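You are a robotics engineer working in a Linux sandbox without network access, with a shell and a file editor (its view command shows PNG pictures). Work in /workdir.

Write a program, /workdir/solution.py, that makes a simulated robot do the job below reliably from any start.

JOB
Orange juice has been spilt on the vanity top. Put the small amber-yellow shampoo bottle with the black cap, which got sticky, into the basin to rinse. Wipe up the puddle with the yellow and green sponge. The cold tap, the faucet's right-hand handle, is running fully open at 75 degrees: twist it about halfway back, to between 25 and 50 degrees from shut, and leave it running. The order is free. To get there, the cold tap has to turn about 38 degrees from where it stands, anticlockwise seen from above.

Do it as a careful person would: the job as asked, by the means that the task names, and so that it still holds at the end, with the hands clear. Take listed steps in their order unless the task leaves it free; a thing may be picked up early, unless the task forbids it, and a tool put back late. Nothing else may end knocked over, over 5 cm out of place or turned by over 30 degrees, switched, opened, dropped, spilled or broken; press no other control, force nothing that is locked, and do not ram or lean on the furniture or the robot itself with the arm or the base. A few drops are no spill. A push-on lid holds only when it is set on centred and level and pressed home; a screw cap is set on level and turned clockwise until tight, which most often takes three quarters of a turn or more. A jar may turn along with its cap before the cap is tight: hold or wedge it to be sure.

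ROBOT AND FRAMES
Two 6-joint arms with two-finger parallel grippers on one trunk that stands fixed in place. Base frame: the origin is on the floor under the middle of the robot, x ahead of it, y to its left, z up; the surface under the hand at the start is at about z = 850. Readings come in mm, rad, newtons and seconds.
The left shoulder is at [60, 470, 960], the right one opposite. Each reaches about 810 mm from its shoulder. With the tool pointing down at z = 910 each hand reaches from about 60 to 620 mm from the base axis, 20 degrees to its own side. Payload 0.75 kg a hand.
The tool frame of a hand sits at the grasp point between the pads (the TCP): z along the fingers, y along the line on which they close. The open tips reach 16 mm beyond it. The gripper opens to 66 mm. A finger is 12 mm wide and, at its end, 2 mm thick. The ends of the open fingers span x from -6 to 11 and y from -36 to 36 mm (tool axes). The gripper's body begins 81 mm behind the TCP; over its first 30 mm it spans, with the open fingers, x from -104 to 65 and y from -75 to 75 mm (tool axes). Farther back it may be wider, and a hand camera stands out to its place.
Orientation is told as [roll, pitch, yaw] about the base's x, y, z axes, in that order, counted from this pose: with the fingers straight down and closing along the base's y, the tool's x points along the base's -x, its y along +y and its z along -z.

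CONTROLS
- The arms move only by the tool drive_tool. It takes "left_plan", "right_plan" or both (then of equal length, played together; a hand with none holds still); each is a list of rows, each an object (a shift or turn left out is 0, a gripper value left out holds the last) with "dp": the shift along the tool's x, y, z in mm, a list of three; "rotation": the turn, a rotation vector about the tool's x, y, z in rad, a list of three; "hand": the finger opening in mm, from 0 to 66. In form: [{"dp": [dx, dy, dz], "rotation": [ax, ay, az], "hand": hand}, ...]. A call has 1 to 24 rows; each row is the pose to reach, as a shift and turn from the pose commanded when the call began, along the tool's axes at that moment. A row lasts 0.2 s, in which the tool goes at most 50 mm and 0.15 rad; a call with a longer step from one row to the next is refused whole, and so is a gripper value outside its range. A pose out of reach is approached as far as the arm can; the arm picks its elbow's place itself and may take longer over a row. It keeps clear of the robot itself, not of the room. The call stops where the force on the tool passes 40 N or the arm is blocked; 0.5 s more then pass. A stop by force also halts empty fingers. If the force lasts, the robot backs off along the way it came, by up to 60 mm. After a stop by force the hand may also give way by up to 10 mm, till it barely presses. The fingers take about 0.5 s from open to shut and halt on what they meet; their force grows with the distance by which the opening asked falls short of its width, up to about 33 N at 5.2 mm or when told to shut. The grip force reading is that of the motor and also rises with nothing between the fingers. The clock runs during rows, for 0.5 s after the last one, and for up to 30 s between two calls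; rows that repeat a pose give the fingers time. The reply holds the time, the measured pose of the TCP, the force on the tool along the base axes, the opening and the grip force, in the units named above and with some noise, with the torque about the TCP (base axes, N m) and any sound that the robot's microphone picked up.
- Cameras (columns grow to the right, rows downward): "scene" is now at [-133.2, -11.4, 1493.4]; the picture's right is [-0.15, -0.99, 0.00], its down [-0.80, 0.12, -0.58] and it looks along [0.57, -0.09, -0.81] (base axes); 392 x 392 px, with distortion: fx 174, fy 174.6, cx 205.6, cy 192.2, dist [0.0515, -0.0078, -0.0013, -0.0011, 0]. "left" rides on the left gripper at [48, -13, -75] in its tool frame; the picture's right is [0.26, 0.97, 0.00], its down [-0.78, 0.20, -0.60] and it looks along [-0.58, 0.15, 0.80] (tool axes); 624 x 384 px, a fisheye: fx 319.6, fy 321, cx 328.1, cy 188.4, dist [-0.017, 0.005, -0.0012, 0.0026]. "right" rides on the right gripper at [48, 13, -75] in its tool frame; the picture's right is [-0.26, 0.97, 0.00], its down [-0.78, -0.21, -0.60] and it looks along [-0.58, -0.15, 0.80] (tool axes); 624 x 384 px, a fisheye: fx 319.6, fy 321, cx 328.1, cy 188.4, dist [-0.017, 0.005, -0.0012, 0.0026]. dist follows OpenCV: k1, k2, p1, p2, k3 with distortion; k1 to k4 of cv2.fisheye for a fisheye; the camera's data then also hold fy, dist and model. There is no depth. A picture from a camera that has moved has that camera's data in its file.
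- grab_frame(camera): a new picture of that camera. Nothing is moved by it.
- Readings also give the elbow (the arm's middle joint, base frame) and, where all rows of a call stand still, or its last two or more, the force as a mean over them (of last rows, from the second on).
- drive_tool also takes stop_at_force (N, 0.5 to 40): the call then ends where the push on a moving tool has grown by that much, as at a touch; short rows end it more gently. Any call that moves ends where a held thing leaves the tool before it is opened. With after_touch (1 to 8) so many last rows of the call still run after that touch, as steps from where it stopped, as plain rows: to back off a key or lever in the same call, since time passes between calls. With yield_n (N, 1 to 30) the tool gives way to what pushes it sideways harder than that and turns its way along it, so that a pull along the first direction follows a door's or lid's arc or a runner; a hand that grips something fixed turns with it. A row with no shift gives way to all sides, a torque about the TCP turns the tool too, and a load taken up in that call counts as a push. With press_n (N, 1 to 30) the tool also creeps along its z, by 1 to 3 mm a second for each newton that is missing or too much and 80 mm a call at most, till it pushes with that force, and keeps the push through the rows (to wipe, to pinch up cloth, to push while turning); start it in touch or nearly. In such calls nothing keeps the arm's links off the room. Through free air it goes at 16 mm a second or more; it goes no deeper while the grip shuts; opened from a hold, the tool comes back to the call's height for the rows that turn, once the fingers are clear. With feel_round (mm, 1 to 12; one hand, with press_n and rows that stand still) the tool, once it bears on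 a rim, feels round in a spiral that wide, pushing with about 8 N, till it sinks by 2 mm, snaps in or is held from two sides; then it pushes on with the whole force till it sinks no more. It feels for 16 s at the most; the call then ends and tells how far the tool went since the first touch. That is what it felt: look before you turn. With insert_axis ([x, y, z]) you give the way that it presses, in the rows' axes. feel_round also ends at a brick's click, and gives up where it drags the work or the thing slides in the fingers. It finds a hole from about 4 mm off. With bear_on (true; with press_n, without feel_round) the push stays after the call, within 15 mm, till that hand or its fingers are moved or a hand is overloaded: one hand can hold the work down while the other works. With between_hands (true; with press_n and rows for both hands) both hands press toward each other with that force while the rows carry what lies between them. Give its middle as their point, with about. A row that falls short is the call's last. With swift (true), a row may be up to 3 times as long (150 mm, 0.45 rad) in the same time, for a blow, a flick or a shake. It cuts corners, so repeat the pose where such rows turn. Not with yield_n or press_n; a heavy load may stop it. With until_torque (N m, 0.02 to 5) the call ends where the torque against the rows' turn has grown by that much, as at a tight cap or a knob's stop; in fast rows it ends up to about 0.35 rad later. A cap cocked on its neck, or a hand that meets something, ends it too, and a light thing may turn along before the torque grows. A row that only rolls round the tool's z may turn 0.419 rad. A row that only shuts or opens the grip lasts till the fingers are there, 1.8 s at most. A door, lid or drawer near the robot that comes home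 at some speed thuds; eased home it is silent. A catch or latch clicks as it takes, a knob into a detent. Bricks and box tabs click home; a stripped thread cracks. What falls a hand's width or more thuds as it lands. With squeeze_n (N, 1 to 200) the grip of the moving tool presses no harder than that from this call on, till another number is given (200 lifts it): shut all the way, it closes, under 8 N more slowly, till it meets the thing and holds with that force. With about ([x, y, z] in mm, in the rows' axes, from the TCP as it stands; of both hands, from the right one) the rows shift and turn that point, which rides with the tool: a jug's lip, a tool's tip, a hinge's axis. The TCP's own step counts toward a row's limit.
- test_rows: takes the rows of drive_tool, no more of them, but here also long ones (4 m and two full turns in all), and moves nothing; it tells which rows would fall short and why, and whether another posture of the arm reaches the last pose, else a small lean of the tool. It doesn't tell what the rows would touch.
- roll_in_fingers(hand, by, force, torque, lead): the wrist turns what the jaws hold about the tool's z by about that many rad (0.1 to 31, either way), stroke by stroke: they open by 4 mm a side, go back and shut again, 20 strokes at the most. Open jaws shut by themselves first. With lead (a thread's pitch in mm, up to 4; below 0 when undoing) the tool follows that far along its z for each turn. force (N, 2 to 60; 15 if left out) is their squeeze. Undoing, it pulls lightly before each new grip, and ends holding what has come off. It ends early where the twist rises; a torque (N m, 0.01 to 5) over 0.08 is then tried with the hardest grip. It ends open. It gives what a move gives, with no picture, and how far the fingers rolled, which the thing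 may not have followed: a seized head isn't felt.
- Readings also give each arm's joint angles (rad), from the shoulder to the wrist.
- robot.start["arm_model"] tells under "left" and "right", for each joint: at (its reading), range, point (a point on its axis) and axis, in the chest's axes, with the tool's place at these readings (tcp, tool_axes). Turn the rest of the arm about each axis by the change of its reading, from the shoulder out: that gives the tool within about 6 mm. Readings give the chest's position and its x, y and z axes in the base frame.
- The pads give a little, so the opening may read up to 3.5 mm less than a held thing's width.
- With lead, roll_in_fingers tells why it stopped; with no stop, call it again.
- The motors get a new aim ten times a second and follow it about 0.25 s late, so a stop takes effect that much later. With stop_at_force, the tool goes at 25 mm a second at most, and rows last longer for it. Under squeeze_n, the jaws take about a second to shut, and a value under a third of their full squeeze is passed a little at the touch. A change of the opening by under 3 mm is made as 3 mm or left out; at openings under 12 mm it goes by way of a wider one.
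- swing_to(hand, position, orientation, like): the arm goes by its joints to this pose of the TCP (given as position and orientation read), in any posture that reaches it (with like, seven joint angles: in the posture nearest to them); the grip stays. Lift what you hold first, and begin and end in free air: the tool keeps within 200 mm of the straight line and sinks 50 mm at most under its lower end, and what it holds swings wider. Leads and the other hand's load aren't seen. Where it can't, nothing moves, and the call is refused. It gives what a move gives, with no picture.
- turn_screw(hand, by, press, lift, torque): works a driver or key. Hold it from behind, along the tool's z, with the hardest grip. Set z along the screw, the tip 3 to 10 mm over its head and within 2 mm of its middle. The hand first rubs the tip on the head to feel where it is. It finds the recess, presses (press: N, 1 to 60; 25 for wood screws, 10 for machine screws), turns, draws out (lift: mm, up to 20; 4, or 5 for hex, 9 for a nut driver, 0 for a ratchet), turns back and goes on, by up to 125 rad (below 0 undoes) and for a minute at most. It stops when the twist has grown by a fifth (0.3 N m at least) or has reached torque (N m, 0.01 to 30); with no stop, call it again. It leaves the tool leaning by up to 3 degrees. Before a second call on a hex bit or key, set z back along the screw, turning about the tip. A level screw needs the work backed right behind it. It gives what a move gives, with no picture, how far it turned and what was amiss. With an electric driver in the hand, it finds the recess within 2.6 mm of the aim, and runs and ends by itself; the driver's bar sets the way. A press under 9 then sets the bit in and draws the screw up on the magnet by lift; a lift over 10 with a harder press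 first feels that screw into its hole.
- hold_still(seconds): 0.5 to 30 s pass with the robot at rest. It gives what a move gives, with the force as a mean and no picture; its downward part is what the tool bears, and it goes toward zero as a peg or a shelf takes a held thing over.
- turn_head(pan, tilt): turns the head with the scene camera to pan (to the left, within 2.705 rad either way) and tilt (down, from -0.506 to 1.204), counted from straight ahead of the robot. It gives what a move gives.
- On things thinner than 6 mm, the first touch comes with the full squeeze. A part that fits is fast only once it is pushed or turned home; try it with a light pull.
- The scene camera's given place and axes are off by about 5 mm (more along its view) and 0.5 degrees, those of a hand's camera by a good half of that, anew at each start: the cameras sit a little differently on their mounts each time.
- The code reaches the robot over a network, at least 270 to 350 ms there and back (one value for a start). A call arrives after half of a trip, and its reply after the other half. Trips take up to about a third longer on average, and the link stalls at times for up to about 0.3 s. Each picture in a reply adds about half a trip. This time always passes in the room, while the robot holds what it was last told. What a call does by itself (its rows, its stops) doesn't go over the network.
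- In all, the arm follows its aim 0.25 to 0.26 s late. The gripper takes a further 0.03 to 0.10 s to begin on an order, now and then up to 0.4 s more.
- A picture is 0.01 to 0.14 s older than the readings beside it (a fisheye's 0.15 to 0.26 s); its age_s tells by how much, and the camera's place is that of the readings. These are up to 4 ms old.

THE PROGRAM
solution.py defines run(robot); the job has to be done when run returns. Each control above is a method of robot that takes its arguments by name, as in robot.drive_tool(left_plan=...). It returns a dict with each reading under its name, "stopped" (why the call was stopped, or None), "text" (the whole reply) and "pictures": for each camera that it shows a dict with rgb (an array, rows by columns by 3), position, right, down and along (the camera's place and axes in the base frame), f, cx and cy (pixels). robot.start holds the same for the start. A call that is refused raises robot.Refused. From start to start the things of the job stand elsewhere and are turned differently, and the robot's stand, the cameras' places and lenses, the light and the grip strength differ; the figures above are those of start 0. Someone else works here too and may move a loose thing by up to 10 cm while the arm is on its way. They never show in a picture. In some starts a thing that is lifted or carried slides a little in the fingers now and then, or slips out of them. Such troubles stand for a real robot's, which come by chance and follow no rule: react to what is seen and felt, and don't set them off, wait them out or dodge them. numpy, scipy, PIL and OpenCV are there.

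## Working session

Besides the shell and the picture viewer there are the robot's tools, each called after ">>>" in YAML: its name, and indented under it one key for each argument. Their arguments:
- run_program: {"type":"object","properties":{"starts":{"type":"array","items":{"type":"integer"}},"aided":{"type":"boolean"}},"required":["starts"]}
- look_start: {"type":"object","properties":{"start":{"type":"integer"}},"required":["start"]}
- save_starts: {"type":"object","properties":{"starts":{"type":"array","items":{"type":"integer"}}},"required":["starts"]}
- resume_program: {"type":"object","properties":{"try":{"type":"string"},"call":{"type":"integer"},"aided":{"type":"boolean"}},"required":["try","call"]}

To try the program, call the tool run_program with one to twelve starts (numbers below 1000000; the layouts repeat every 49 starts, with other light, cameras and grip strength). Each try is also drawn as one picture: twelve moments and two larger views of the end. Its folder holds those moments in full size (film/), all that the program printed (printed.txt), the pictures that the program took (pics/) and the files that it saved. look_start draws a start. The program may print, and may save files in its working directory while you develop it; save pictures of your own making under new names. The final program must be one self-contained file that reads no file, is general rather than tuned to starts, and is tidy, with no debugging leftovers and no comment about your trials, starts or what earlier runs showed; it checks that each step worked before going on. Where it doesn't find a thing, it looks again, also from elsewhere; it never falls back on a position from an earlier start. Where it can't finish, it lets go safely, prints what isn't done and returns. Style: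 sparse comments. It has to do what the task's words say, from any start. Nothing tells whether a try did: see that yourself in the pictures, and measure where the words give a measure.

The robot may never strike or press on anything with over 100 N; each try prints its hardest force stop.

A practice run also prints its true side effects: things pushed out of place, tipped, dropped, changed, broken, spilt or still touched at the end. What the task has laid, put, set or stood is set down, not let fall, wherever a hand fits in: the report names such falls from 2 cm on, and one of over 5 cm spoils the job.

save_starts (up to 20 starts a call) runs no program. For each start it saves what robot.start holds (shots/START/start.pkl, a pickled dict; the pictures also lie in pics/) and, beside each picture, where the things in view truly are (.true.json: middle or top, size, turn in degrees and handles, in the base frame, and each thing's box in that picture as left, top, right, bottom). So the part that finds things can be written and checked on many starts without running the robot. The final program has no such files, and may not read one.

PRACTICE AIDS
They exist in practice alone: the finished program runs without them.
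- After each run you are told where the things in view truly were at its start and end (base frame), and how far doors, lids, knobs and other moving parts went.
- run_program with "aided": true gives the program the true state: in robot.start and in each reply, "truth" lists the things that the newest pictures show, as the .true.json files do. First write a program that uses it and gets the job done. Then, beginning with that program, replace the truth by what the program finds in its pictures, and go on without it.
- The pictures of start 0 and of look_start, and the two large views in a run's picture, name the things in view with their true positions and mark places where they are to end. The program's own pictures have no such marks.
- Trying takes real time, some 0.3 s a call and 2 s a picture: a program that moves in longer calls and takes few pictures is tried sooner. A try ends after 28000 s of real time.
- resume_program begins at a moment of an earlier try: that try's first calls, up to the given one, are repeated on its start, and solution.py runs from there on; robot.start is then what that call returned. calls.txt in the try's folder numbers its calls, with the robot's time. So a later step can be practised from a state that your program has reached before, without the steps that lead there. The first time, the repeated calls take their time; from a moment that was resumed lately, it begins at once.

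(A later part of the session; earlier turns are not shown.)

View /workdir/pics/f.png

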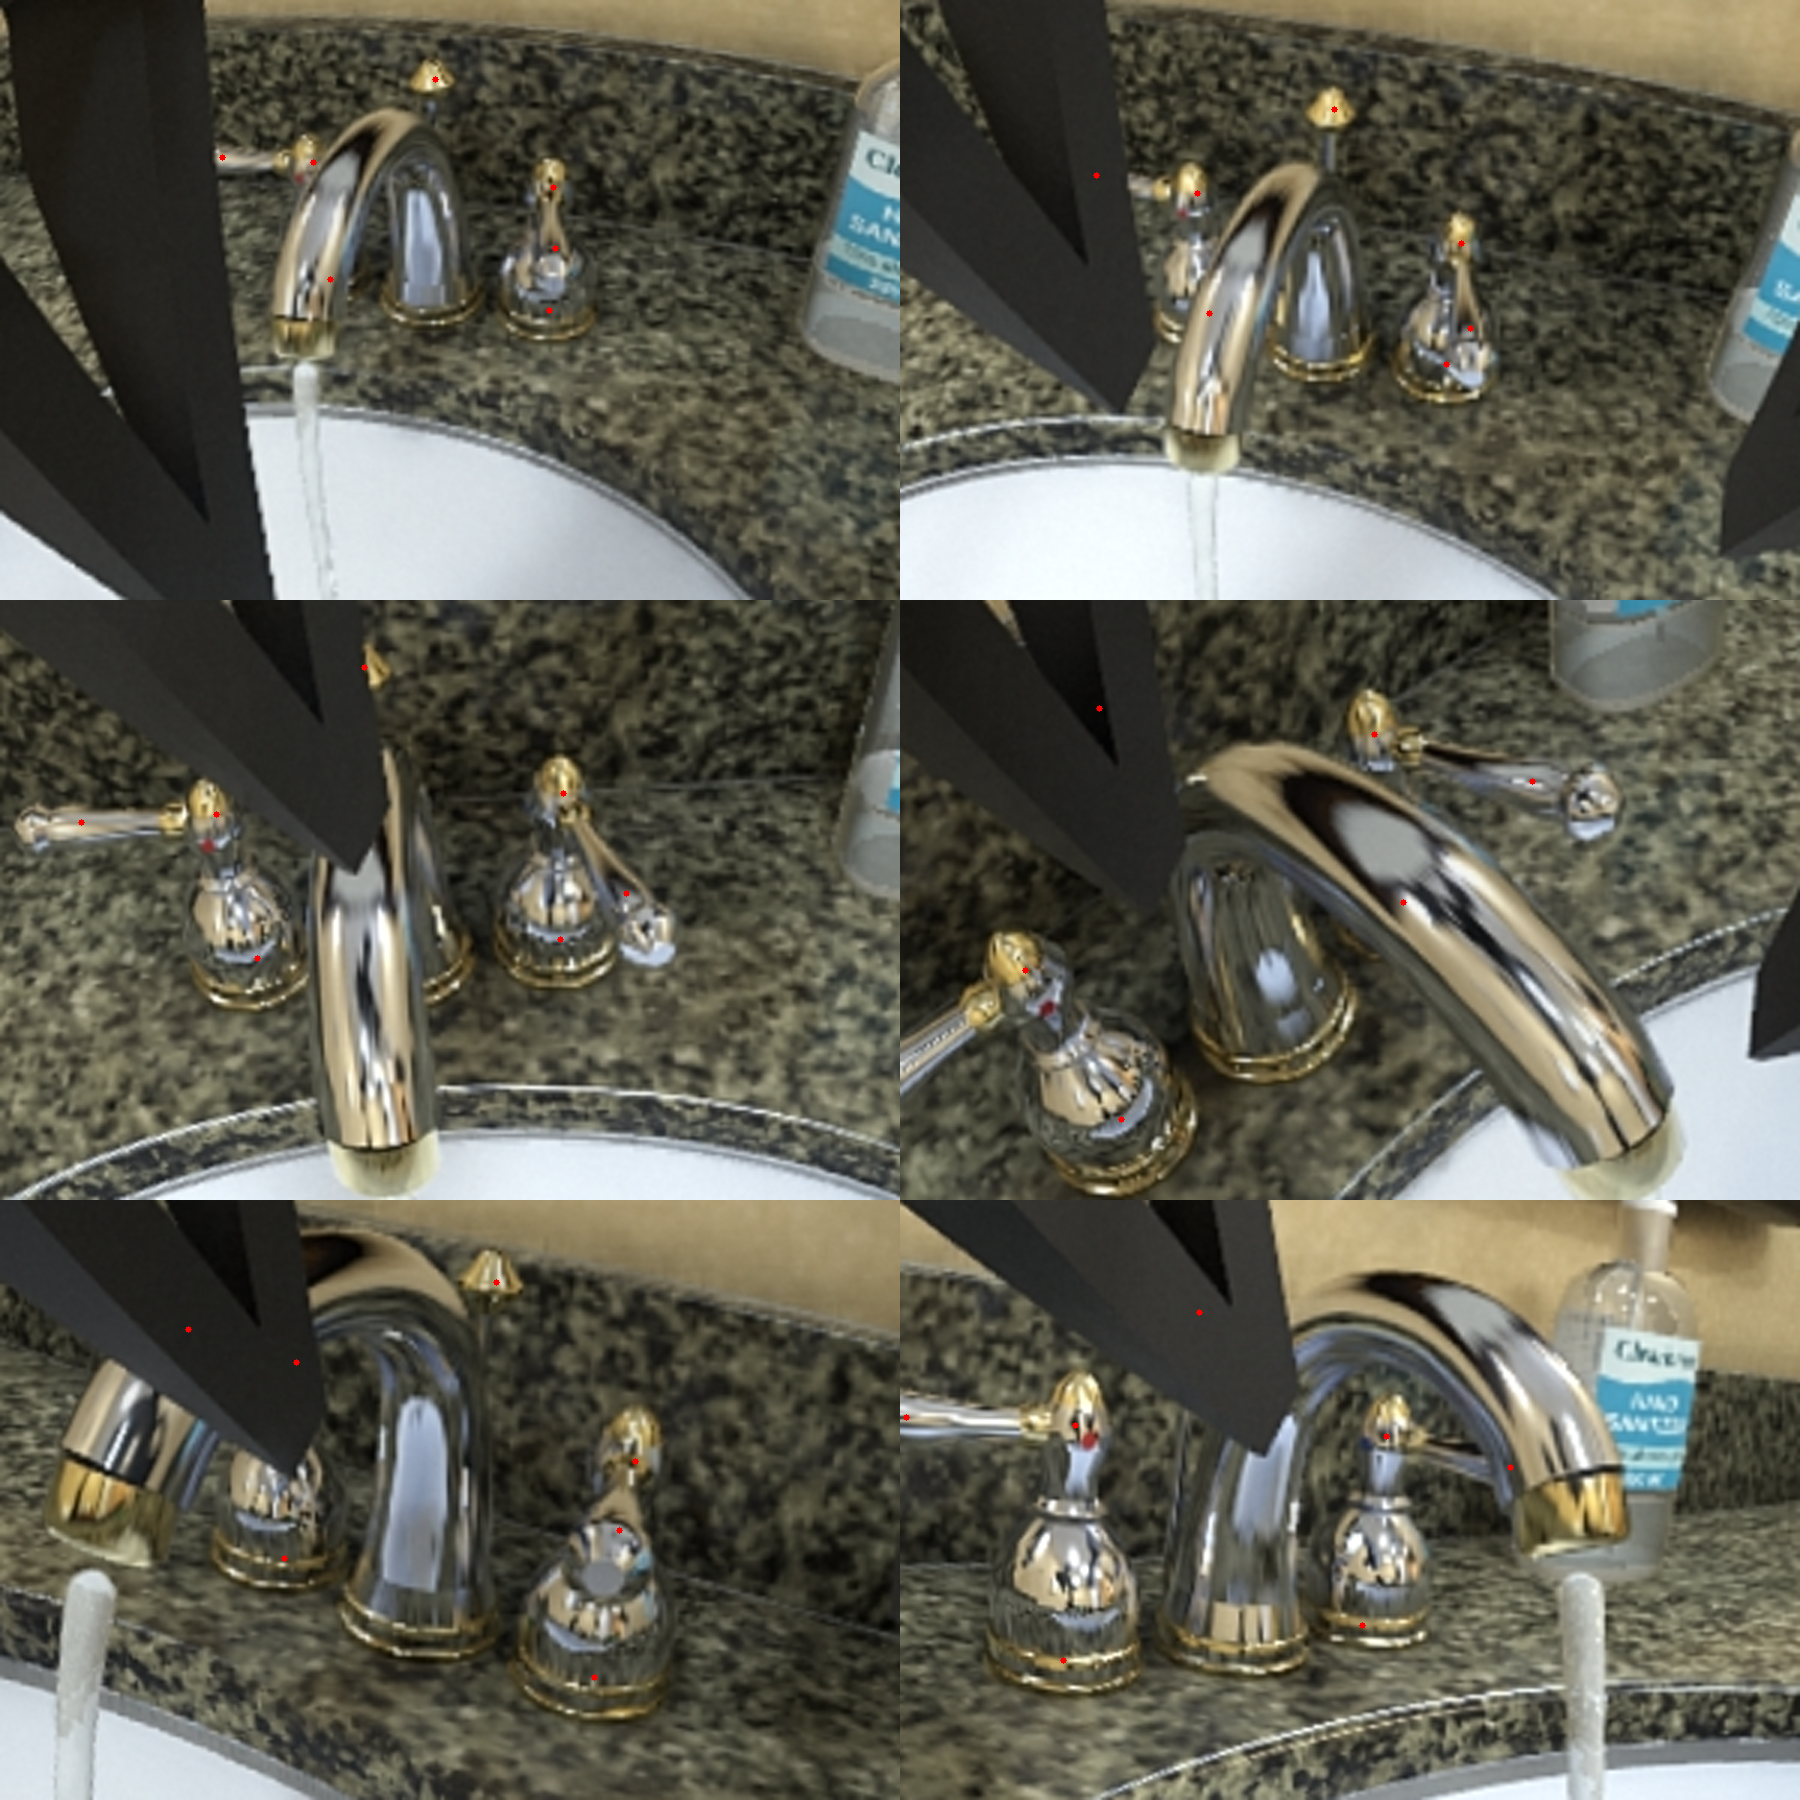

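```bash
cd /workdir && ls && ls dev runs && cat dev/core.py
```

```text
dev
pics
runs
shots
solution.py
start0
tab.py
dev:
base.py
cam.py
core.py
go.sh
kin.py
lib.py
mont.py
proxy.py
t1.py
t2.py
t3.py
t4.py
t5.py
t6.py
t7.py
t8.py
t9.py
u1.py
u2.py
vision.py
x1.py

runs:
002_start1
004_start0
005_start3
005_start8
006_start3
007_start4
import cv2
import numpy as np
from scipy.spatial.transform import Rotation

rad, deg = np.radians, np.degrees
norm = np.linalg.norm
UP = np.array([0.0, 0.0, 1.0])
TOOL_DOWN = np.diag([-1.0, 1.0, -1.0])
TOP = 850.0


def turn(vector):
    return cv2.Rodrigues(np.asarray(vector, float))[0]


def turn_of(matrix):
    return Rotation.from_matrix(matrix).as_rotvec()


def heading(angle):
    return np.array([np.cos(angle), np.sin(angle), 0.0])


def attitude(yaw, lean=0.0, roll=0.0):
    """Tool axes: fingers down, leaning toward yaw about their closing line, rolled sideways."""
    return turn(UP * yaw) @ turn([roll, 0, 0]) @ turn([0, -lean, 0]) @ TOOL_DOWN


class Arm:
    """Kinematics and friction-compensated motion of one arm, in the frame of its readings."""

    JOINTS = [0, 1, 3, 4, 5, 6]
    STICTION = np.array([4.0, 15.0, 6.0, 3.0, 4.0, 4.0]) * 1e-3
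    DROOP = np.array([0.0, -0.012, 0.0, 0.0, 0.0, 0.0])

    def __init__(self, robot, side):
        self.robot, self.side, self.reply = robot, side, robot.start
        model = robot.start["arm_model"][side]
        chest = np.array(robot.start["chest position"], float)
        self.zero, self.limits, axes, points = (
            np.array(model[key], float)[self.JOINTS] for key in ("at", "range", "axis", "point"))
        self.axes = axes / norm(axes, axis=1, keepdims=True)
        self.points = points + chest
        self.tcp = np.array(model["tcp"]) + chest
        self.tool_axes = Rotation.from_matrix(np.array(model["tool_axes"]).T).as_matrix()
        self.shoulder = self.points[1]
        self.slack = np.zeros(6)
        self.shift, self.twist = np.zeros(3), np.eye(3)

    @property
    def joints(self):
        return np.array(self.reply[self.side + "_joint angles"])[self.JOINTS]

    @property
    def width(self):
        return self.reply[self.side + "_gripper_width"]

    def reading(self):
        euler = Rotation.from_euler("xyz", self.reply[self.side + "_orientation"])
        return np.array(self.reply[self.side + "_position"], float), euler.as_matrix() @ TOOL_DOWN

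    def forward(self, q):
        R, t, axes, points = np.eye(3), np.zeros(3), [], []
        for axis, point, angle in zip(self.axes, self.points, q - self.zero):
            axes.append(R @ axis)
            points.append(R @ point + t)
            step = turn(axis * angle)
            R, t = R @ step, t + R @ (point - step @ point)
        p, axes = R @ self.tcp + t, np.array(axes)
        return p, R @ self.tool_axes, np.vstack([np.cross(axes, p - np.array(points)).T, 200 * axes.T])

    def inverse(self, p, R, q):
        for _ in range(40):
            at, axes, J = self.forward(q)
            error = np.r_[p - at, 200 * turn_of(R @ axes.T)]
            if norm(error) < 0.02:
                break
            step = np.linalg.solve(J.T @ J + 4 * np.eye(6), J.T @ error)
            q = q + step * min(1.0, 0.3 / np.abs(step).max())
            q[2] = max(q[2], 0.3)
        return q

    def drive(self, path, **options):
        """Follow poses; each joint's command leads by its stiction in the way that it moves."""
        q = start = self.joints
        slack = self.slack
        command = first = q + self.STICTION * slack
        p0, R0, _ = self.forward(command + self.DROOP)
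        hand, rows = options.pop("hand", None), []
        for p, R in path:
            aim = self.inverse(p, R, q)
            slack = np.clip(slack + (aim - q) / (0.15 * self.STICTION + 0.001), -1, 1)
            q, command = aim, aim + self.STICTION * slack
            p1, R1, _ = self.forward(command + self.DROOP)
            rows.append({"dp": (R0.T @ (p1 - p0)).tolist(), "rotation": turn_of(R0.T @ R1).tolist()})
            if hand is not None:
                rows[-1]["hand"] = hand
        self.reply = self.robot.drive_tool(**{self.side + "_plan": rows}, **options)
        moved = self.joints - start
        left = np.clip(self.slack + (command - first - moved) / self.STICTION, -1, 1)
        self.slack = np.where((np.abs(moved) > 0.004) & (moved * slack > 0) & (np.abs(slack) > 0.9), slack, left)
        return self.reply["stopped"]

    def line(self, p, R, step=25.0):
        p0, R0, _ = self.forward(self.joints)
        twist = turn_of(R0.T @ R)
        n = int(max(1, np.ceil(norm(p - p0) / step), np.ceil(norm(twist) / 0.1)))
        return [(p0 + (p - p0) * k / n, R0 @ turn(twist * k / n)) for k in range(1, n + 1)]

    def move(self, p, R, step=25.0, within=None, **options):
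        p = np.asarray(p, float)
        path = self.line(p, R, step)
        for i in range(0, len(path), 24):
            stopped = self.drive(path[i:i + 24], **options)
            if stopped:
                return stopped
        for _ in range(4 if within else 0):
            if norm(self.reading()[0] - p) < within:
                break
            self.drive([(p, R)])
        return None
```

```bash
cd /workdir && cat dev/vision.py && cat dev/lib.py dev/go.sh dev/proxy.py dev/mont.py dev/x1.py
```

```text
class View:
    """A picture with its lens and its camera's pose."""

    def __init__(self, picture):
        self.rgb = np.ascontiguousarray(picture["rgb"])
        self.gray = cv2.cvtColor(self.rgb, cv2.COLOR_RGB2GRAY)
        self.p = np.array(picture["position"], float)
        self.R = Rotation.from_matrix(np.array([picture[k] for k in ("right", "down", "along")]).T).as_matrix()
        self.K = np.array([[picture["f"], 0, picture["cx"]], [0, picture["fy"], picture["cy"]], [0, 0, 1.0]])
        self.dist = np.array(picture["dist"], float)
        self.fisheye = picture["model"] == "fisheye"

    def pixels(self, points):
        return self.lens((np.asarray(points, float) - self.p) @ self.R)

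    def lens(self, local):
        x, y, z = np.moveaxis(local, -1, 0)
        k = self.dist
        if self.fisheye:
            r = np.hypot(x, y) + 1e-9
            t = np.arctan2(r, z)
            gain = t * np.polyval([k[3], k[2], k[1], k[0], 1], t * t) / r
            a, b = x * gain, y * gain
        else:
            x, y = x / np.maximum(z, 1e-3), y / np.maximum(z, 1e-3)
            r2 = np.minimum(x * x + y * y, 4)
            gain = np.polyval([k[4], k[1], k[0], 1], r2)
            a = x * gain + 2 * k[2] * x * y + k[3] * (r2 + 2 * x * x)
            b = y * gain + 2 * k[3] * x * y + k[2] * (r2 + 2 * y * y)
        return np.stack([a * self.K[0, 0] + self.K[0, 2], b * self.K[1, 1] + self.K[1, 2]], -1)

    def rays(self, pixels):
        undistort = cv2.fisheye.undistortPoints if self.fisheye else cv2.undistortPoints
        flat = undistort(np.asarray(pixels, float).reshape(-1, 1, 2), self.K, self.dist).reshape(-1, 2)
        rays = np.c_[flat, np.ones(len(flat))] @ self.R.T
        return rays / norm(rays, axis=1, keepdims=True)

    def on_level(self, pixels, z):
        rays = self.rays(pixels)
        return self.p + rays * ((z - self.p[2]) / np.minimum(rays[:, 2:], -1e-3))

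    def sample(self, image, points):
        return lookup(image, self.pixels(points))


def lookup(image, pixels, mode=cv2.INTER_LINEAR):
    """Values of an image at an array of pixels; zero outside it."""
    flat = np.clip(pixels, -9, 9999).astype(np.float32).reshape(-1, 2)
    padded = np.resize(flat, (-(-len(flat) // 512), 512, 2))
    values = cv2.remap(image, padded, None, mode).reshape((-1,) + image.shape[2:])
    return values[:len(flat)].reshape(pixels.shape[:-1] + image.shape[2:])


def level_grid(low, high, step, z=TOP):
    x, y = np.meshgrid(np.arange(low[0], high[0], step), np.arange(low[1], high[1], step), indexing="ij")
    return np.stack([x, y, np.full(x.shape, z)], -1)


def mount_offset(views, offset, axes):
    """Where a hand camera sits in its tool frame, from the outline of the open fingertips."""
    shade = np.mean([np.log(view.gray.astype(np.float32) + 20) for view in views], 0)
    edges = [((-11, 35.5, -9), (-2.1, 33.1, 16)), ((-2.1, 33.1, 16), (7.5, 33.1, 16)), ((7.5, 35.4, 16), (13, 45.1, -9))]
    points, normals = [], []
    for side in (-1, 1):
        inside = views[0].lens((np.array([0, 36 * side, 0]) - offset) @ axes)
        for a, b in edges:
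            edge = np.linspace(a, b, 20)[2:-2] * [1, side, 1]
            pixels = views[0].lens((edge - offset) @ axes)
            normal = (pixels[-1] - pixels[0])[::-1] * [1, -1]
            normal *= np.sign(normal @ (pixels.mean(0) - inside)) / norm(normal)
            points.append(edge)
            normals.append(np.tile(normal, (len(edge), 1)))
    points, normals = np.vstack(points), np.vstack(normals)
    for step, count, blur in ((1.5, 6, 3.0), (0.5, 4, 1.5), (0.2, 3, 1.0)):
        tries = offset + step * (np.indices((2 * count + 1,) * 3).reshape(3, -1).T - count)
        pixels = views[0].lens((points - tries[:, None]) @ axes)
        soft = cv2.GaussianBlur(shade, (0, 0), blur)
        contrast = lookup(soft, pixels + normals * blur) - lookup(soft, pixels - normals * blur)
        offset = tries[np.argmax(contrast.mean(1))]
    return offset


class Survey:
    """Finds the true pose of each hand picture by matching the grain of the stone top between pictures."""

    def __init__(self, robot, arms):
        self.robot, self.arms = robot, arms
        self.views, self.links = [], []
        self.sift = cv2.SIFT_create(2000, contrastThreshold=0.025)
        for arm in arms:
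            view, (p, R) = View(robot.start["pictures"][arm.side]), arm.reading()
            arm.lens_axes = R.T @ view.R
            arm.lens_given = arm.lens_place = R.T @ (view.p - p)
        for arm in arms:
            self.add(arm, robot.start["pictures"][arm.side])

    def look(self, arm):
        return self.add(arm, self.robot.grab_frame(camera=arm.side)["pictures"][arm.side])

    def add(self, arm, picture):
        view = View(picture)
        view.arm, view.width, view.joints = arm, arm.width, arm.joints
        view.read_R = view.R @ arm.lens_axes.T
        view.read_p = view.p - view.read_R @ arm.lens_given
        view.shift, view.twist = arm.shift.copy(), arm.twist.copy()
        self.place(view)
        self.describe(view)
        others = sorted((v for v in self.views if v.matched or not self.links),
                        key=lambda v: norm(v.p - view.p) + 250 * norm(v.R[:, 2] - view.R[:, 2]))
        links = [link for link in (self.match(view, other) for other in others[:5]) if link]
        self.views.append(view)
        self.links += links
        view.matched = bool(links)
        for link in links:
            link[1].matched = True
        if links:
            self.adjust([view], links)
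        return view

    @staticmethod
    def place(view):
        view.tool_p, view.tool_R = view.read_p + view.shift, view.twist @ view.read_R
        view.p = view.tool_p + view.tool_R @ view.arm.lens_place
        view.R = view.tool_R @ view.arm.lens_axes

    def describe(self, view):
        height = max(view.p[2] - TOP, 40)
        step, span = max(0.7, height / 250), min(520, 2 * height + 110)
        low = np.maximum(view.p[:2] - span, [150, -900])
        grid = level_grid(low, np.maximum(view.p[:2] + span, low + 50), step)
        pixels = view.pixels(grid)
        inside = cv2.erode(lookup(np.ones_like(view.gray), pixels), np.ones((9, 9)))
        keys, view.marks = self.sift.detectAndCompute(lookup(view.gray, pixels, cv2.INTER_CUBIC), inside)
        spots = low + step * np.array([key.pt[::-1] for key in keys]).reshape(-1, 2)
        local = (np.c_[spots, np.full(len(spots), TOP)] - view.p) @ view.R
        view.mark_rays = local / norm(local, axis=1, keepdims=True)

    @staticmethod
    def hits(view, local):
        """Points of the top along rays, their slopes by the view's shift and twist, and their scatter."""
        rays = local @ view.R.T
        rays[:, 2] = np.minimum(rays[:, 2], -0.02)
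        length = (TOP - view.p[2]) / rays[:, 2]
        points = view.p + rays * length[:, None]
        slide = np.concatenate([np.tile(np.eye(2), (len(rays), 1, 1)), -(rays[:, :2] / rays[:, 2:])[..., None]], 2)
        swing = np.cross((points - view.tool_p)[:, None], slide)
        return points[:, :2], np.concatenate([slide, swing], 2), np.abs(length) / np.sqrt(-rays[:, 2]) / 450

    def match(self, a, b):
        if min(len(a.mark_rays), len(b.mark_rays)) < 30:
            return None
        pairs = np.array([(m.queryIdx, m.trainIdx) for m, second in cv2.BFMatcher().knnMatch(a.marks, b.marks, k=2)
                          if m.distance < 0.85 * second.distance], int).reshape(-1, 2)
        rays_a, rays_b = a.mark_rays[pairs[:, 0]], b.mark_rays[pairs[:, 1]]
        at_a, at_b = self.hits(a, rays_a)[0], self.hits(b, rays_b)[0]
        near = np.flatnonzero(norm(at_a - at_b, axis=1) < 110)
        if len(near) < 25:
            return None
        _, fits = cv2.findHomography(at_a[near], at_b[near], cv2.USAC_MAGSAC, 2.5)
        good = near[fits.ravel() > 0] if fits is not None else []
        if len(good) < 25:
            return None
        return a, b, rays_a[good], rays_b[good]

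    def adjust(self, views, links):
        slot = {id(view): np.arange(6 * i, 6 * i + 6) for i, view in enumerate(views)}
        trust = np.tile(1 / np.array([4, 4, 4, 0.06, 0.06, 0.06]) ** 2, len(views))
        for spread in (20, 8, 3, 1.5, 1, 1):
            H = np.diag(trust)
            g = trust * np.concatenate([np.r_[view.shift, turn_of(view.twist)] for view in views])
            for a, b, rays_a, rays_b in links:
                some = slice(None, None, max(1, len(rays_a) // 120))
                (at_a, Ja, sa), (at_b, Jb, sb) = self.hits(a, rays_a[some]), self.hits(b, rays_b[some])
                scatter = np.hypot(sa, sb)[:, None]
                error = (at_a - at_b) / scatter
                J = np.concatenate([Ja, -Jb], 2) / scatter[..., None]
                J[:, :, [2, 8]] -= error[..., None] / (a.p[2] + b.p[2] - 2 * TOP)
                weight = 0.5 / np.sqrt(1 + (error ** 2).sum(1, keepdims=True) / spread ** 2)
                free = np.repeat([id(a) in slot, id(b) in slot], 6)
                J = (J * weight[..., None]).reshape(-1, 12)[:, free]
                at = np.concatenate([slot[id(view)] for view in (a, b) if id(view) in slot])
                H[np.ix_(at, at)] += J.T @ J
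                g[at] += J.T @ (error * weight).ravel()
            for view, step in zip(views, -np.linalg.solve(H, g).reshape(-1, 6)):
                view.shift, view.twist = view.shift + step[:3], turn(step[3:]) @ view.twist
                self.place(view)
        for view in views:
            if view.matched:
                view.arm.shift, view.arm.twist = view.shift, view.twist

    def calibrate(self):
        for arm in self.arms:
            views = [view for view in self.views if view.arm is arm and view.width > 64]
            arm.lens_place = mount_offset(views, arm.lens_given, arm.lens_axes)
        for view in self.views:
            self.place(view)
        self.adjust(self.views, self.links)
import pickle, numpy as np, json, time, sys
from PIL import Image
np.set_printoptions(precision=1,suppress=True,linewidth=220)
class Fake:
    def __init__(s,st): s.start=st
def replay(run,upto=None,calib=6):
    log=pickle.load(open(run+'/log.pkl','rb')); r=Fake(log[0][1])
    A={h:Arm(r,h) for h in('left','right')}; S=Survey(r,list(A.values()))
    for n,o,*k in log[1:upto]:
        if 'left_position' in o:
            for a in A.values(): a.reply=o
        for c,p in o.get('pictures',{}).items():
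            if c in A:
                S.add(A[c],p)
                if len(S.views)==calib: S.calibrate()
    return S,A,log
#!/bin/bash
cd /workdir; f=$1; shift; cat dev/core.py dev/vision.py $(ls dev/find.py dev/job.py 2>/dev/null) dev/lib.py $f > /tmp/u_$$.py; python3 /tmp/u_$$.py "$@"

import pickle as _pickle, traceback as _tb
class _Proxy:
    def __init__(s, robot):
        s._r=robot; s.start=robot.start; s.Refused=robot.Refused; s.log=[('start',robot.start,{})]
    def __getattr__(s, name):
        f=getattr(s._r,name)
        def g(**k):
            o=f(**k); s.log.append((name,o,k)); return o
        return g
_inner=run
def run(robot):
    p=_Proxy(robot)
    try: _inner(p)
    finally: _pickle.dump(p.log,open('log.pkl','wb'))
import sys
from PIL import Image, ImageDraw
out,cols=sys.argv[1],int(sys.argv[2]); fs=sys.argv[3:]
ims=[Image.open(f).convert('RGB') for f in fs]
w=max(i.width for i in ims); h=max(i.height for i in ims)
W=Image.new('RGB',(w*cols,h*((len(ims)+cols-1)//cols)))
for k,(f,i) in enumerate(zip(fs,ims)):
    if f.endswith(('_left.png','_right.png')): i=i.rotate(180)
    ImageDraw.Draw(i).text((3,3),f.split('/')[-1] if len(set(x.rsplit('/',1)[0] for x in fs))==1 else f[-32:],fill=(255,255,0))
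    W.paste(i,(w*(k%cols),h*(k//cols)))
W.save(out)

def run(robot):
    np.set_printoptions(precision=1,suppress=True,linewidth=200)
    L,R=Arm(robot,'left'),Arm(robot,'right')
    def mv(a,p,y=0,l=0,r=0,n=1,**k):
        A=attitude(rad(y),rad(l),rad(r)); p=np.array(p,float)
        for i in range(n):
            q0=a.joints; s0=a.slack
            st=a.move(p,A,**k); qt=a.inverse(p,A,a.joints)
            print(a.side[0],p,y,l,'err',a.reading()[0]-p,'want',(qt-q0)*1e3,'qerr',(a.joints-qt)*1e3,'s0',s0,st or '')
            if norm(a.reading()[0]-p)<1.2: break
    snap=lambda c: robot.grab_frame(camera=c)
    mv(R,[330,-250,1060],n=3);snap('right')
    mv(L,[330,220,1060],n=3);snap('left')
    for w in (44,22,0):
        robot.drive_tool(left_plan=[{'hand':w}]*4,right_plan=[{'hand':w}]*4); snap('left'); snap('right')
    robot.drive_tool(left_plan=[{'hand':66}]*4,right_plan=[{'hand':66}]*4)
    for p in ([400,-100,1000],[400,-100,980],[400,-100,1000],[380,-100,1000],[400,-100,1000],[403,-100,1000],[403,-103,1000],[403,-100,1003],[480,-150,1000],[540,-180,980],[540,-180,900],[540,-180,930],[330,-300,900],[330,-300,950]):
        mv(R,p,n=4)
    mv(R,[400,-200,1000],90,10); mv(L,[400,60,980],0); snap('right')
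    mv(L,[400,60,980],-90); snap('right')
    mv(L,[400,60,980],90); snap('right')
    mv(L,[450,150,1050],0); snap('left')
    mv(L,[520,190,1080],0,10); snap('left')
    mv(L,[580,230,1050],-25,15); snap('left')
    mv(L,[630,300,1030],-60,10,10); snap('left')
    mv(L,[560,120,1040],20,15,-15); snap('left')
    mv(L,[600,180,980],10,40,0); snap('left')
    mv(L,[560,350,950],-60,50,0); snap('left')
```

View /workdir/start0/pics/000_scene.png

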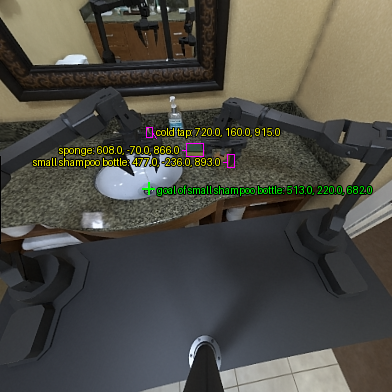

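```bash
cd /workdir && ls shots/0 shots/0/* runs/007_start4 runs/007_start4/pics && cat shots/0/pics/*scene.true.json | head -c 5000; cat tab.py
```

```text
shots/0/start.pkl

runs/007_start4:
calls.txt
film
film.png
log.pkl
pics
printed.txt
solution.py

runs/007_start4/pics:
000_left.json
000_left.png
000_right.json
000_right.png
000_scene.json
000_scene.png
002_right.json
002_right.png
004_left.json
004_left.png
007_left.json
007_left.png
008_right.json
008_right.png
010_left.json
010_left.png
011_right.json
011_right.png
014_left.json
014_left.png
015_right.json
015_right.png
073_right.json
073_right.png
076_right.json
076_right.png
080_right.json
080_right.png
083_left.json
083_left.png
085_left.json
085_left.png
087_left.json
087_left.png
090_left.json
090_left.png
092_left.json
092_left.png
095_left.json
095_left.png
097_left.json
097_left.png

shots/0:
pics
start.pkl

shots/0/pics:
000_left.json
000_left.png
000_left.true.json
000_right.json
000_right.png
000_right.true.json
000_scene.json
000_scene.png
000_scene.true.json
{"time_s": 0.0, "things": [{"name": "small shampoo bottle", "centre": [477.0, -236.0, 893.0], "size": [32.0, 32.0, 86.0], "yaw": 89.0, "tilt": 0, "foot_top_z": [850.0, 936.0], "box": [227, 154, 234, 167]}, {"name": "basin", "top": [513.0, 220.0, 682.0], "size": [170.0, 137.0], "yaw": -90.0}, {"name": "sponge", "centre": [608.0, -70.0, 866.0], "corners": [[645.0, -31.0, 853.0], [586.0, -21.0, 853.0], [571.0, -109.0, 879.0], [630.0, -119.0, 853.0]], "top_z": 882.0, "box": [186, 143, 203, 156]}, {"name": "cold tap", "centre": [720.0, 160.0, 915.0], "handles": [[699.0, 155.0, 917.0]], "moves": "turns", "axis": [0.0, 0.0, -1.0], "pivot": [745.0, 167.0, 910.0], "now": 75.0, "shut_open": [0.0, 75.0], "box": [146, 127, 152, 137]}, {"name": "lid", "centre":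 [477.0, -236.0, 932.0], "size": [24.0, 24.0, 14.0], "yaw": 89.0, "tilt": 0, "foot_top_z": [925.0, 939.0]}]}import json,pickle,numpy as np
for s in range(30):
    t=json.load(open(f'shots/{s}/pics/000_scene.true.json'))['things']
    d=pickle.load(open(f'shots/{s}/start.pkl','rb'))
    T={x['name']:x for x in t}
    b=T.get('small shampoo bottle',{}); sp=T.get('sponge',{}); tp=T.get('cold tap',{}); ba=T.get('basin',{})
    c=np.array(sp['corners']); e=c[1]-c[0]; e2=c[2]-c[1]
    print(s,'bot',b.get('centre'),b.get('size'),'sp',sp.get('centre'),sp.get('top_z'),'%.0f %.0f %.0f'%(np.hypot(*e[:2]),np.hypot(*e2[:2]),np.degrees(np.arctan2(e[1],e[0]))),'tap',tp.get('pivot'),tp.get('handles'),tp.get('now'),'basin',ba.get('top'),ba.get('yaw'),[k for k in T if k not in('small shampoo bottle','sponge','cold tap','basin','lid')],d['head pan, tilt'])
```

```bash
cd /workdir && python3 tab.py | cut -c1-230; python3 dev/mont.py /tmp/m.png 2 runs/007_start4/pics/08[357]_left.png runs/007_start4/pics/09[0257]_left.png runs/007_start4/pics/002_right.png
```

```text
0 bot [477.0, -236.0, 893.0] [32.0, 32.0, 86.0] sp [608.0, -70.0, 866.0] 882.0 60 89 170 tap [745.0, 167.0, 910.0] [[699.0, 155.0, 917.0]] 75.0 basin [513.0, 220.0, 682.0] -90.0 [] [-0.152, 0.951]
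1 bot [452.0, -236.0, 893.0] [32.0, 32.0, 86.0] sp [402.0, -27.0, 866.0] 882.0 61 90 153 tap [745.0, 217.0, 910.0] [[699.0, 205.0, 917.0]] 75.0 basin [513.0, 270.0, 682.0] -90.0 ['drain stopper'] [0.11, 0.723]
2 bot [329.0, -92.0, 893.0] [32.0, 32.0, 86.0] sp [420.0, -117.0, 866.0] 882.0 90 60 156 tap [745.0, 167.0, 910.0] [[699.0, 154.0, 917.0]] 75.0 basin [513.0, 220.0, 682.0] -90.0 [] [0.152, 0.963]
3 bot [363.0, -263.0, 893.0] [32.0, 32.0, 86.0] sp [348.0, -92.0, 866.0] 882.0 90 59 148 tap [745.0, 217.0, 910.0] [[699.0, 204.0, 917.0]] 75.0 basin [513.0, 270.0, 682.0] -90.0 ['drain stopper', 'sanitiser pump'] [-0.089, 0.84]
4 bot [352.0, -176.0, 893.0] [32.0, 32.0, 86.0] sp [401.0, -56.0, 866.0] 882.0 59 90 173 tap [745.0, 217.0, 910.0] [[699.0, 205.0, 917.0]] 75.0 basin [513.0, 270.0, 682.0] -90.0 ['drain stopper'] [0.021, 0.667]
5 bot [363.0, -268.0, 893.0] [32.0, 32.0, 86.0] sp [390.0, -88.0, 866.0] 882.0 60 89 115 tap [745.0, 217.0, 910.0] [[699.0, 204.0, 917.0]] 75.0 basin [513.0, 270.0, 682.0] -90.0 ['drain stopper', 'hot tap', 'drain knob', 'sanitise
6 bot [432.0, -309.0, 893.0] [32.0, 32.0, 86.0] sp [442.0, -77.0, 866.0] 882.0 59 90 165 tap [745.0, 167.0, 910.0] [[699.0, 154.0, 917.0]] 75.0 basin [513.0, 220.0, 682.0] -90.0 ['drain stopper'] [-0.01, 0.812]
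7 bot [413.0, -69.0, 893.0] [32.0, 32.0, 86.0] sp [515.0, -26.0, 866.0] 882.0 89 60 139 tap [745.0, 217.0, 910.0] [[699.0, 205.0, 917.0]] 75.0 basin [513.0, 270.0, 682.0] -90.0 ['drain stopper'] [0.091, 0.785]
8 bot [514.0, -119.0, 893.0] [32.0, 32.0, 86.0] sp [421.0, -95.0, 866.0] 882.0 60 90 130 tap [745.0, 167.0, 910.0] [[699.0, 155.0, 917.0]] 75.0 basin [513.0, 220.0, 682.0] -90.0 ['drain stopper', 'hot tap', 'drain knob'] [-0.07, 0
9 bot [331.0, -193.0, 893.0] [32.0, 32.0, 86.0] sp [561.0, -82.0, 866.0] 882.0 61 90 158 tap [745.0, 167.0, 910.0] [[699.0, 155.0, 917.0]] 75.0 basin [513.0, 220.0, 682.0] -90.0 ['drain stopper'] [0.042, 0.737]
10 bot [361.0, -91.0, 893.0] [32.0, 32.0, 86.0] sp [525.0, -30.0, 866.0] 882.0 89 60 148 tap [745.0, 217.0, 910.0] [[699.0, 205.0, 917.0]] 75.0 basin [513.0, 270.0, 682.0] -90.0 [] [0.157, 0.759]
11 bot [415.0, -170.0, 893.0] [32.0, 32.0, 86.0] sp [384.0, -21.0, 866.0] 882.0 89 60 122 tap [745.0, 217.0, 910.0] [[699.0, 205.0, 917.0]] 75.0 basin [513.0, 270.0, 682.0] -90.0 ['drain stopper', 'hot tap'] [-0.023, 0.927]
12 bot [413.0, -245.0, 893.0] [32.0, 32.0, 86.0] sp [399.0, -122.0, 866.0] 882.0 60 90 111 tap [745.0, 217.0, 910.0] [[699.0, 204.0, 917.0]] 75.0 basin [513.0, 270.0, 682.0] -90.0 ['sanitiser pump'] [0.028, 0.841]
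13 bot [358.0, -289.0, 893.0] [32.0, 32.0, 86.0] sp [411.0, -84.0, 866.0] 882.0 89 60 100 tap [745.0, 167.0, 910.0] [[699.0, 155.0, 917.0]] 75.0 basin [513.0, 220.0, 682.0] -90.0 ['drain stopper'] [-0.166, 0.941]
14 bot [374.0, -250.0, 893.0] [32.0, 32.0, 86.0] sp [347.0, -51.0, 866.0] 882.0 90 60 94 tap [745.0, 217.0, 910.0] [[699.0, 204.0, 917.0]] 75.0 basin [513.0, 270.0, 682.0] -90.0 [] [0.021, 0.885]
15 bot [463.0, -150.0, 893.0] [32.0, 32.0, 86.0] sp [412.0, -44.0, 866.0] 882.0 89 60 91 tap [745.0, 217.0, 910.0] [[699.0, 204.0, 917.0]] 75.0 basin [513.0, 270.0, 682.0] -90.0 ['sanitiser pump'] [0.033, 0.892]
16 bot [401.0, -115.0, 893.0] [32.0, 32.0, 86.0] sp [434.0, -32.0, 866.0] 882.0 90 60 166 tap [745.0, 217.0, 910.0] [[699.0, 204.0, 917.0]] 75.0 basin [513.0, 270.0, 682.0] -90.0 [] [-0.016, 0.719]
17 bot [492.0, -37.0, 893.0] [32.0, 32.0, 86.0] sp [371.0, -33.0, 866.0] 882.0 89 60 124 tap [745.0, 217.0, 910.0] [[699.0, 205.0, 917.0]] 75.0 basin [513.0, 270.0, 682.0] -90.0 ['drain stopper', 'hot tap', 'drain knob', 'sanitise
18 bot [410.0, -152.0, 893.0] [32.0, 32.0, 86.0] sp [629.0, -21.0, 866.0] 882.0 60 90 109 tap [795.0, 217.0, 910.0] [[749.0, 205.0, 917.0]] 75.0 basin [563.0, 270.0, 682.0] -90.0 ['drain stopper'] [0.045, 0.777]
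19 bot [366.0, -238.0, 893.0] [32.0, 32.0, 86.0] sp [419.0, -104.0, 866.0] 882.0 90 60 142 tap [745.0, 217.0, 910.0] [[699.0, 205.0, 917.0]] 75.0 basin [513.0, 270.0, 682.0] -90.0 ['drain stopper', 'sanitiser pump'] [0.028, 0.822]
20 bot [469.0, -253.0, 893.0] [32.0, 32.0, 86.0] sp [358.0, -23.0, 866.0] 882.0 89 60 175 tap [745.0, 217.0, 910.0] [[699.0, 204.0, 917.0]] 75.0 basin [513.0, 270.0, 682.0] -90.0 ['drain stopper', 'hot tap', 'drain knob', 'sanitis
21 bot [334.0, -141.0, 893.0] [32.0, 32.0, 86.0] sp [506.0, -43.0, 866.0] 882.0 89 60 177 tap [745.0, 217.0, 910.0] [[699.0, 204.0, 917.0]] 75.0 basin [513.0, 270.0, 682.0] -90.0 ['drain stopper', 'sanitiser pump', 'hot tap', 'dra
22 bot [345.0, -163.0, 893.0] [32.0, 32.0, 86.0] sp [542.0, -33.0, 866.0] 882.0 60 90 156 tap [745.0, 217.0, 910.0] [[699.0, 205.0, 917.0]] 75.0 basin [513.0, 270.0, 682.0] -90.0 ['drain stopper', 'sanitiser pump'] [0.033, 0.775]
23 bot [389.0, -205.0, 893.0] [32.0, 32.0, 86.0] sp [354.0, -40.0, 866.0] 882.0 90 60 107 tap [745.0, 217.0, 910.0] [[699.0, 205.0, 917.0]] 75.0 basin [513.0, 270.0, 682.0] -90.0 [] [-0.031, 0.873]
24 bot [365.0, -189.0, 893.0] [32.0, 32.0, 86.0] sp [383.0, -48.0, 866.0] 882.0 60 90 159 tap [745.0, 217.0, 910.0] [[699.0, 204.0, 917.0]] 75.0 basin [513.0, 270.0, 682.0] -90.0 ['drain stopper'] [-0.086, 0.658]
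25 bot [373.0, -48.0, 893.0] [32.0, 32.0, 86.0] sp [467.0, -50.0, 866.0] 882.0 59 89 167 tap [745.0, 217.0, 910.0] [[699.0, 204.0, 917.0]] 75.0 basin [513.0, 270.0, 682.0] -90.0 ['drain stopper'] [0.072, 0.653]
26 bot [425.0, -136.0, 893.0] [32.0, 32.0, 86.0] sp [430.0, -33.0, 866.0] 882.0 90 60 145 tap [745.0, 217.0, 910.0] [[699.0, 204.0, 917.0]] 75.0 basin [513.0, 270.0, 682.0] -90.0 ['drain stopper'] [0.035, 0.843]
27 bot [415.0, -211.0, 893.0] [32.0, 32.0, 86.0] sp [454.0, -40.0, 866.0] 882.0 90 60 94 tap [745.0, 217.0, 910.0] [[699.0, 205.0, 917.0]] 75.0 basin [513.0, 270.0, 682.0] -90.0 ['drain stopper', 'sanitiser pump'] [0.138, 0.71]
28 bot [386.0, -186.0, 893.0] [32.0, 32.0, 86.0] sp [421.0, -47.0, 866.0] 882.0 90 60 151 tap [745.0, 217.0, 910.0] [[699.0, 204.0, 917.0]] 75.0 basin [513.0, 270.0, 682.0] -90.0 ['drain stopper', 'hot tap', 'drain knob', 'sanitis
29 bot [322.0, -48.0, 893.0] [32.0, 32.0, 86.0] sp [420.0, -42.0, 866.0] 882.0 60 91 101 tap [745.0, 217.0, 910.0] [[699.0, 204.0, 917.0]] 75.0 basin [513.0, 270.0, 682.0] -90.0 ['drain stopper', 'hot tap', 'drain knob', 'sanitise
```

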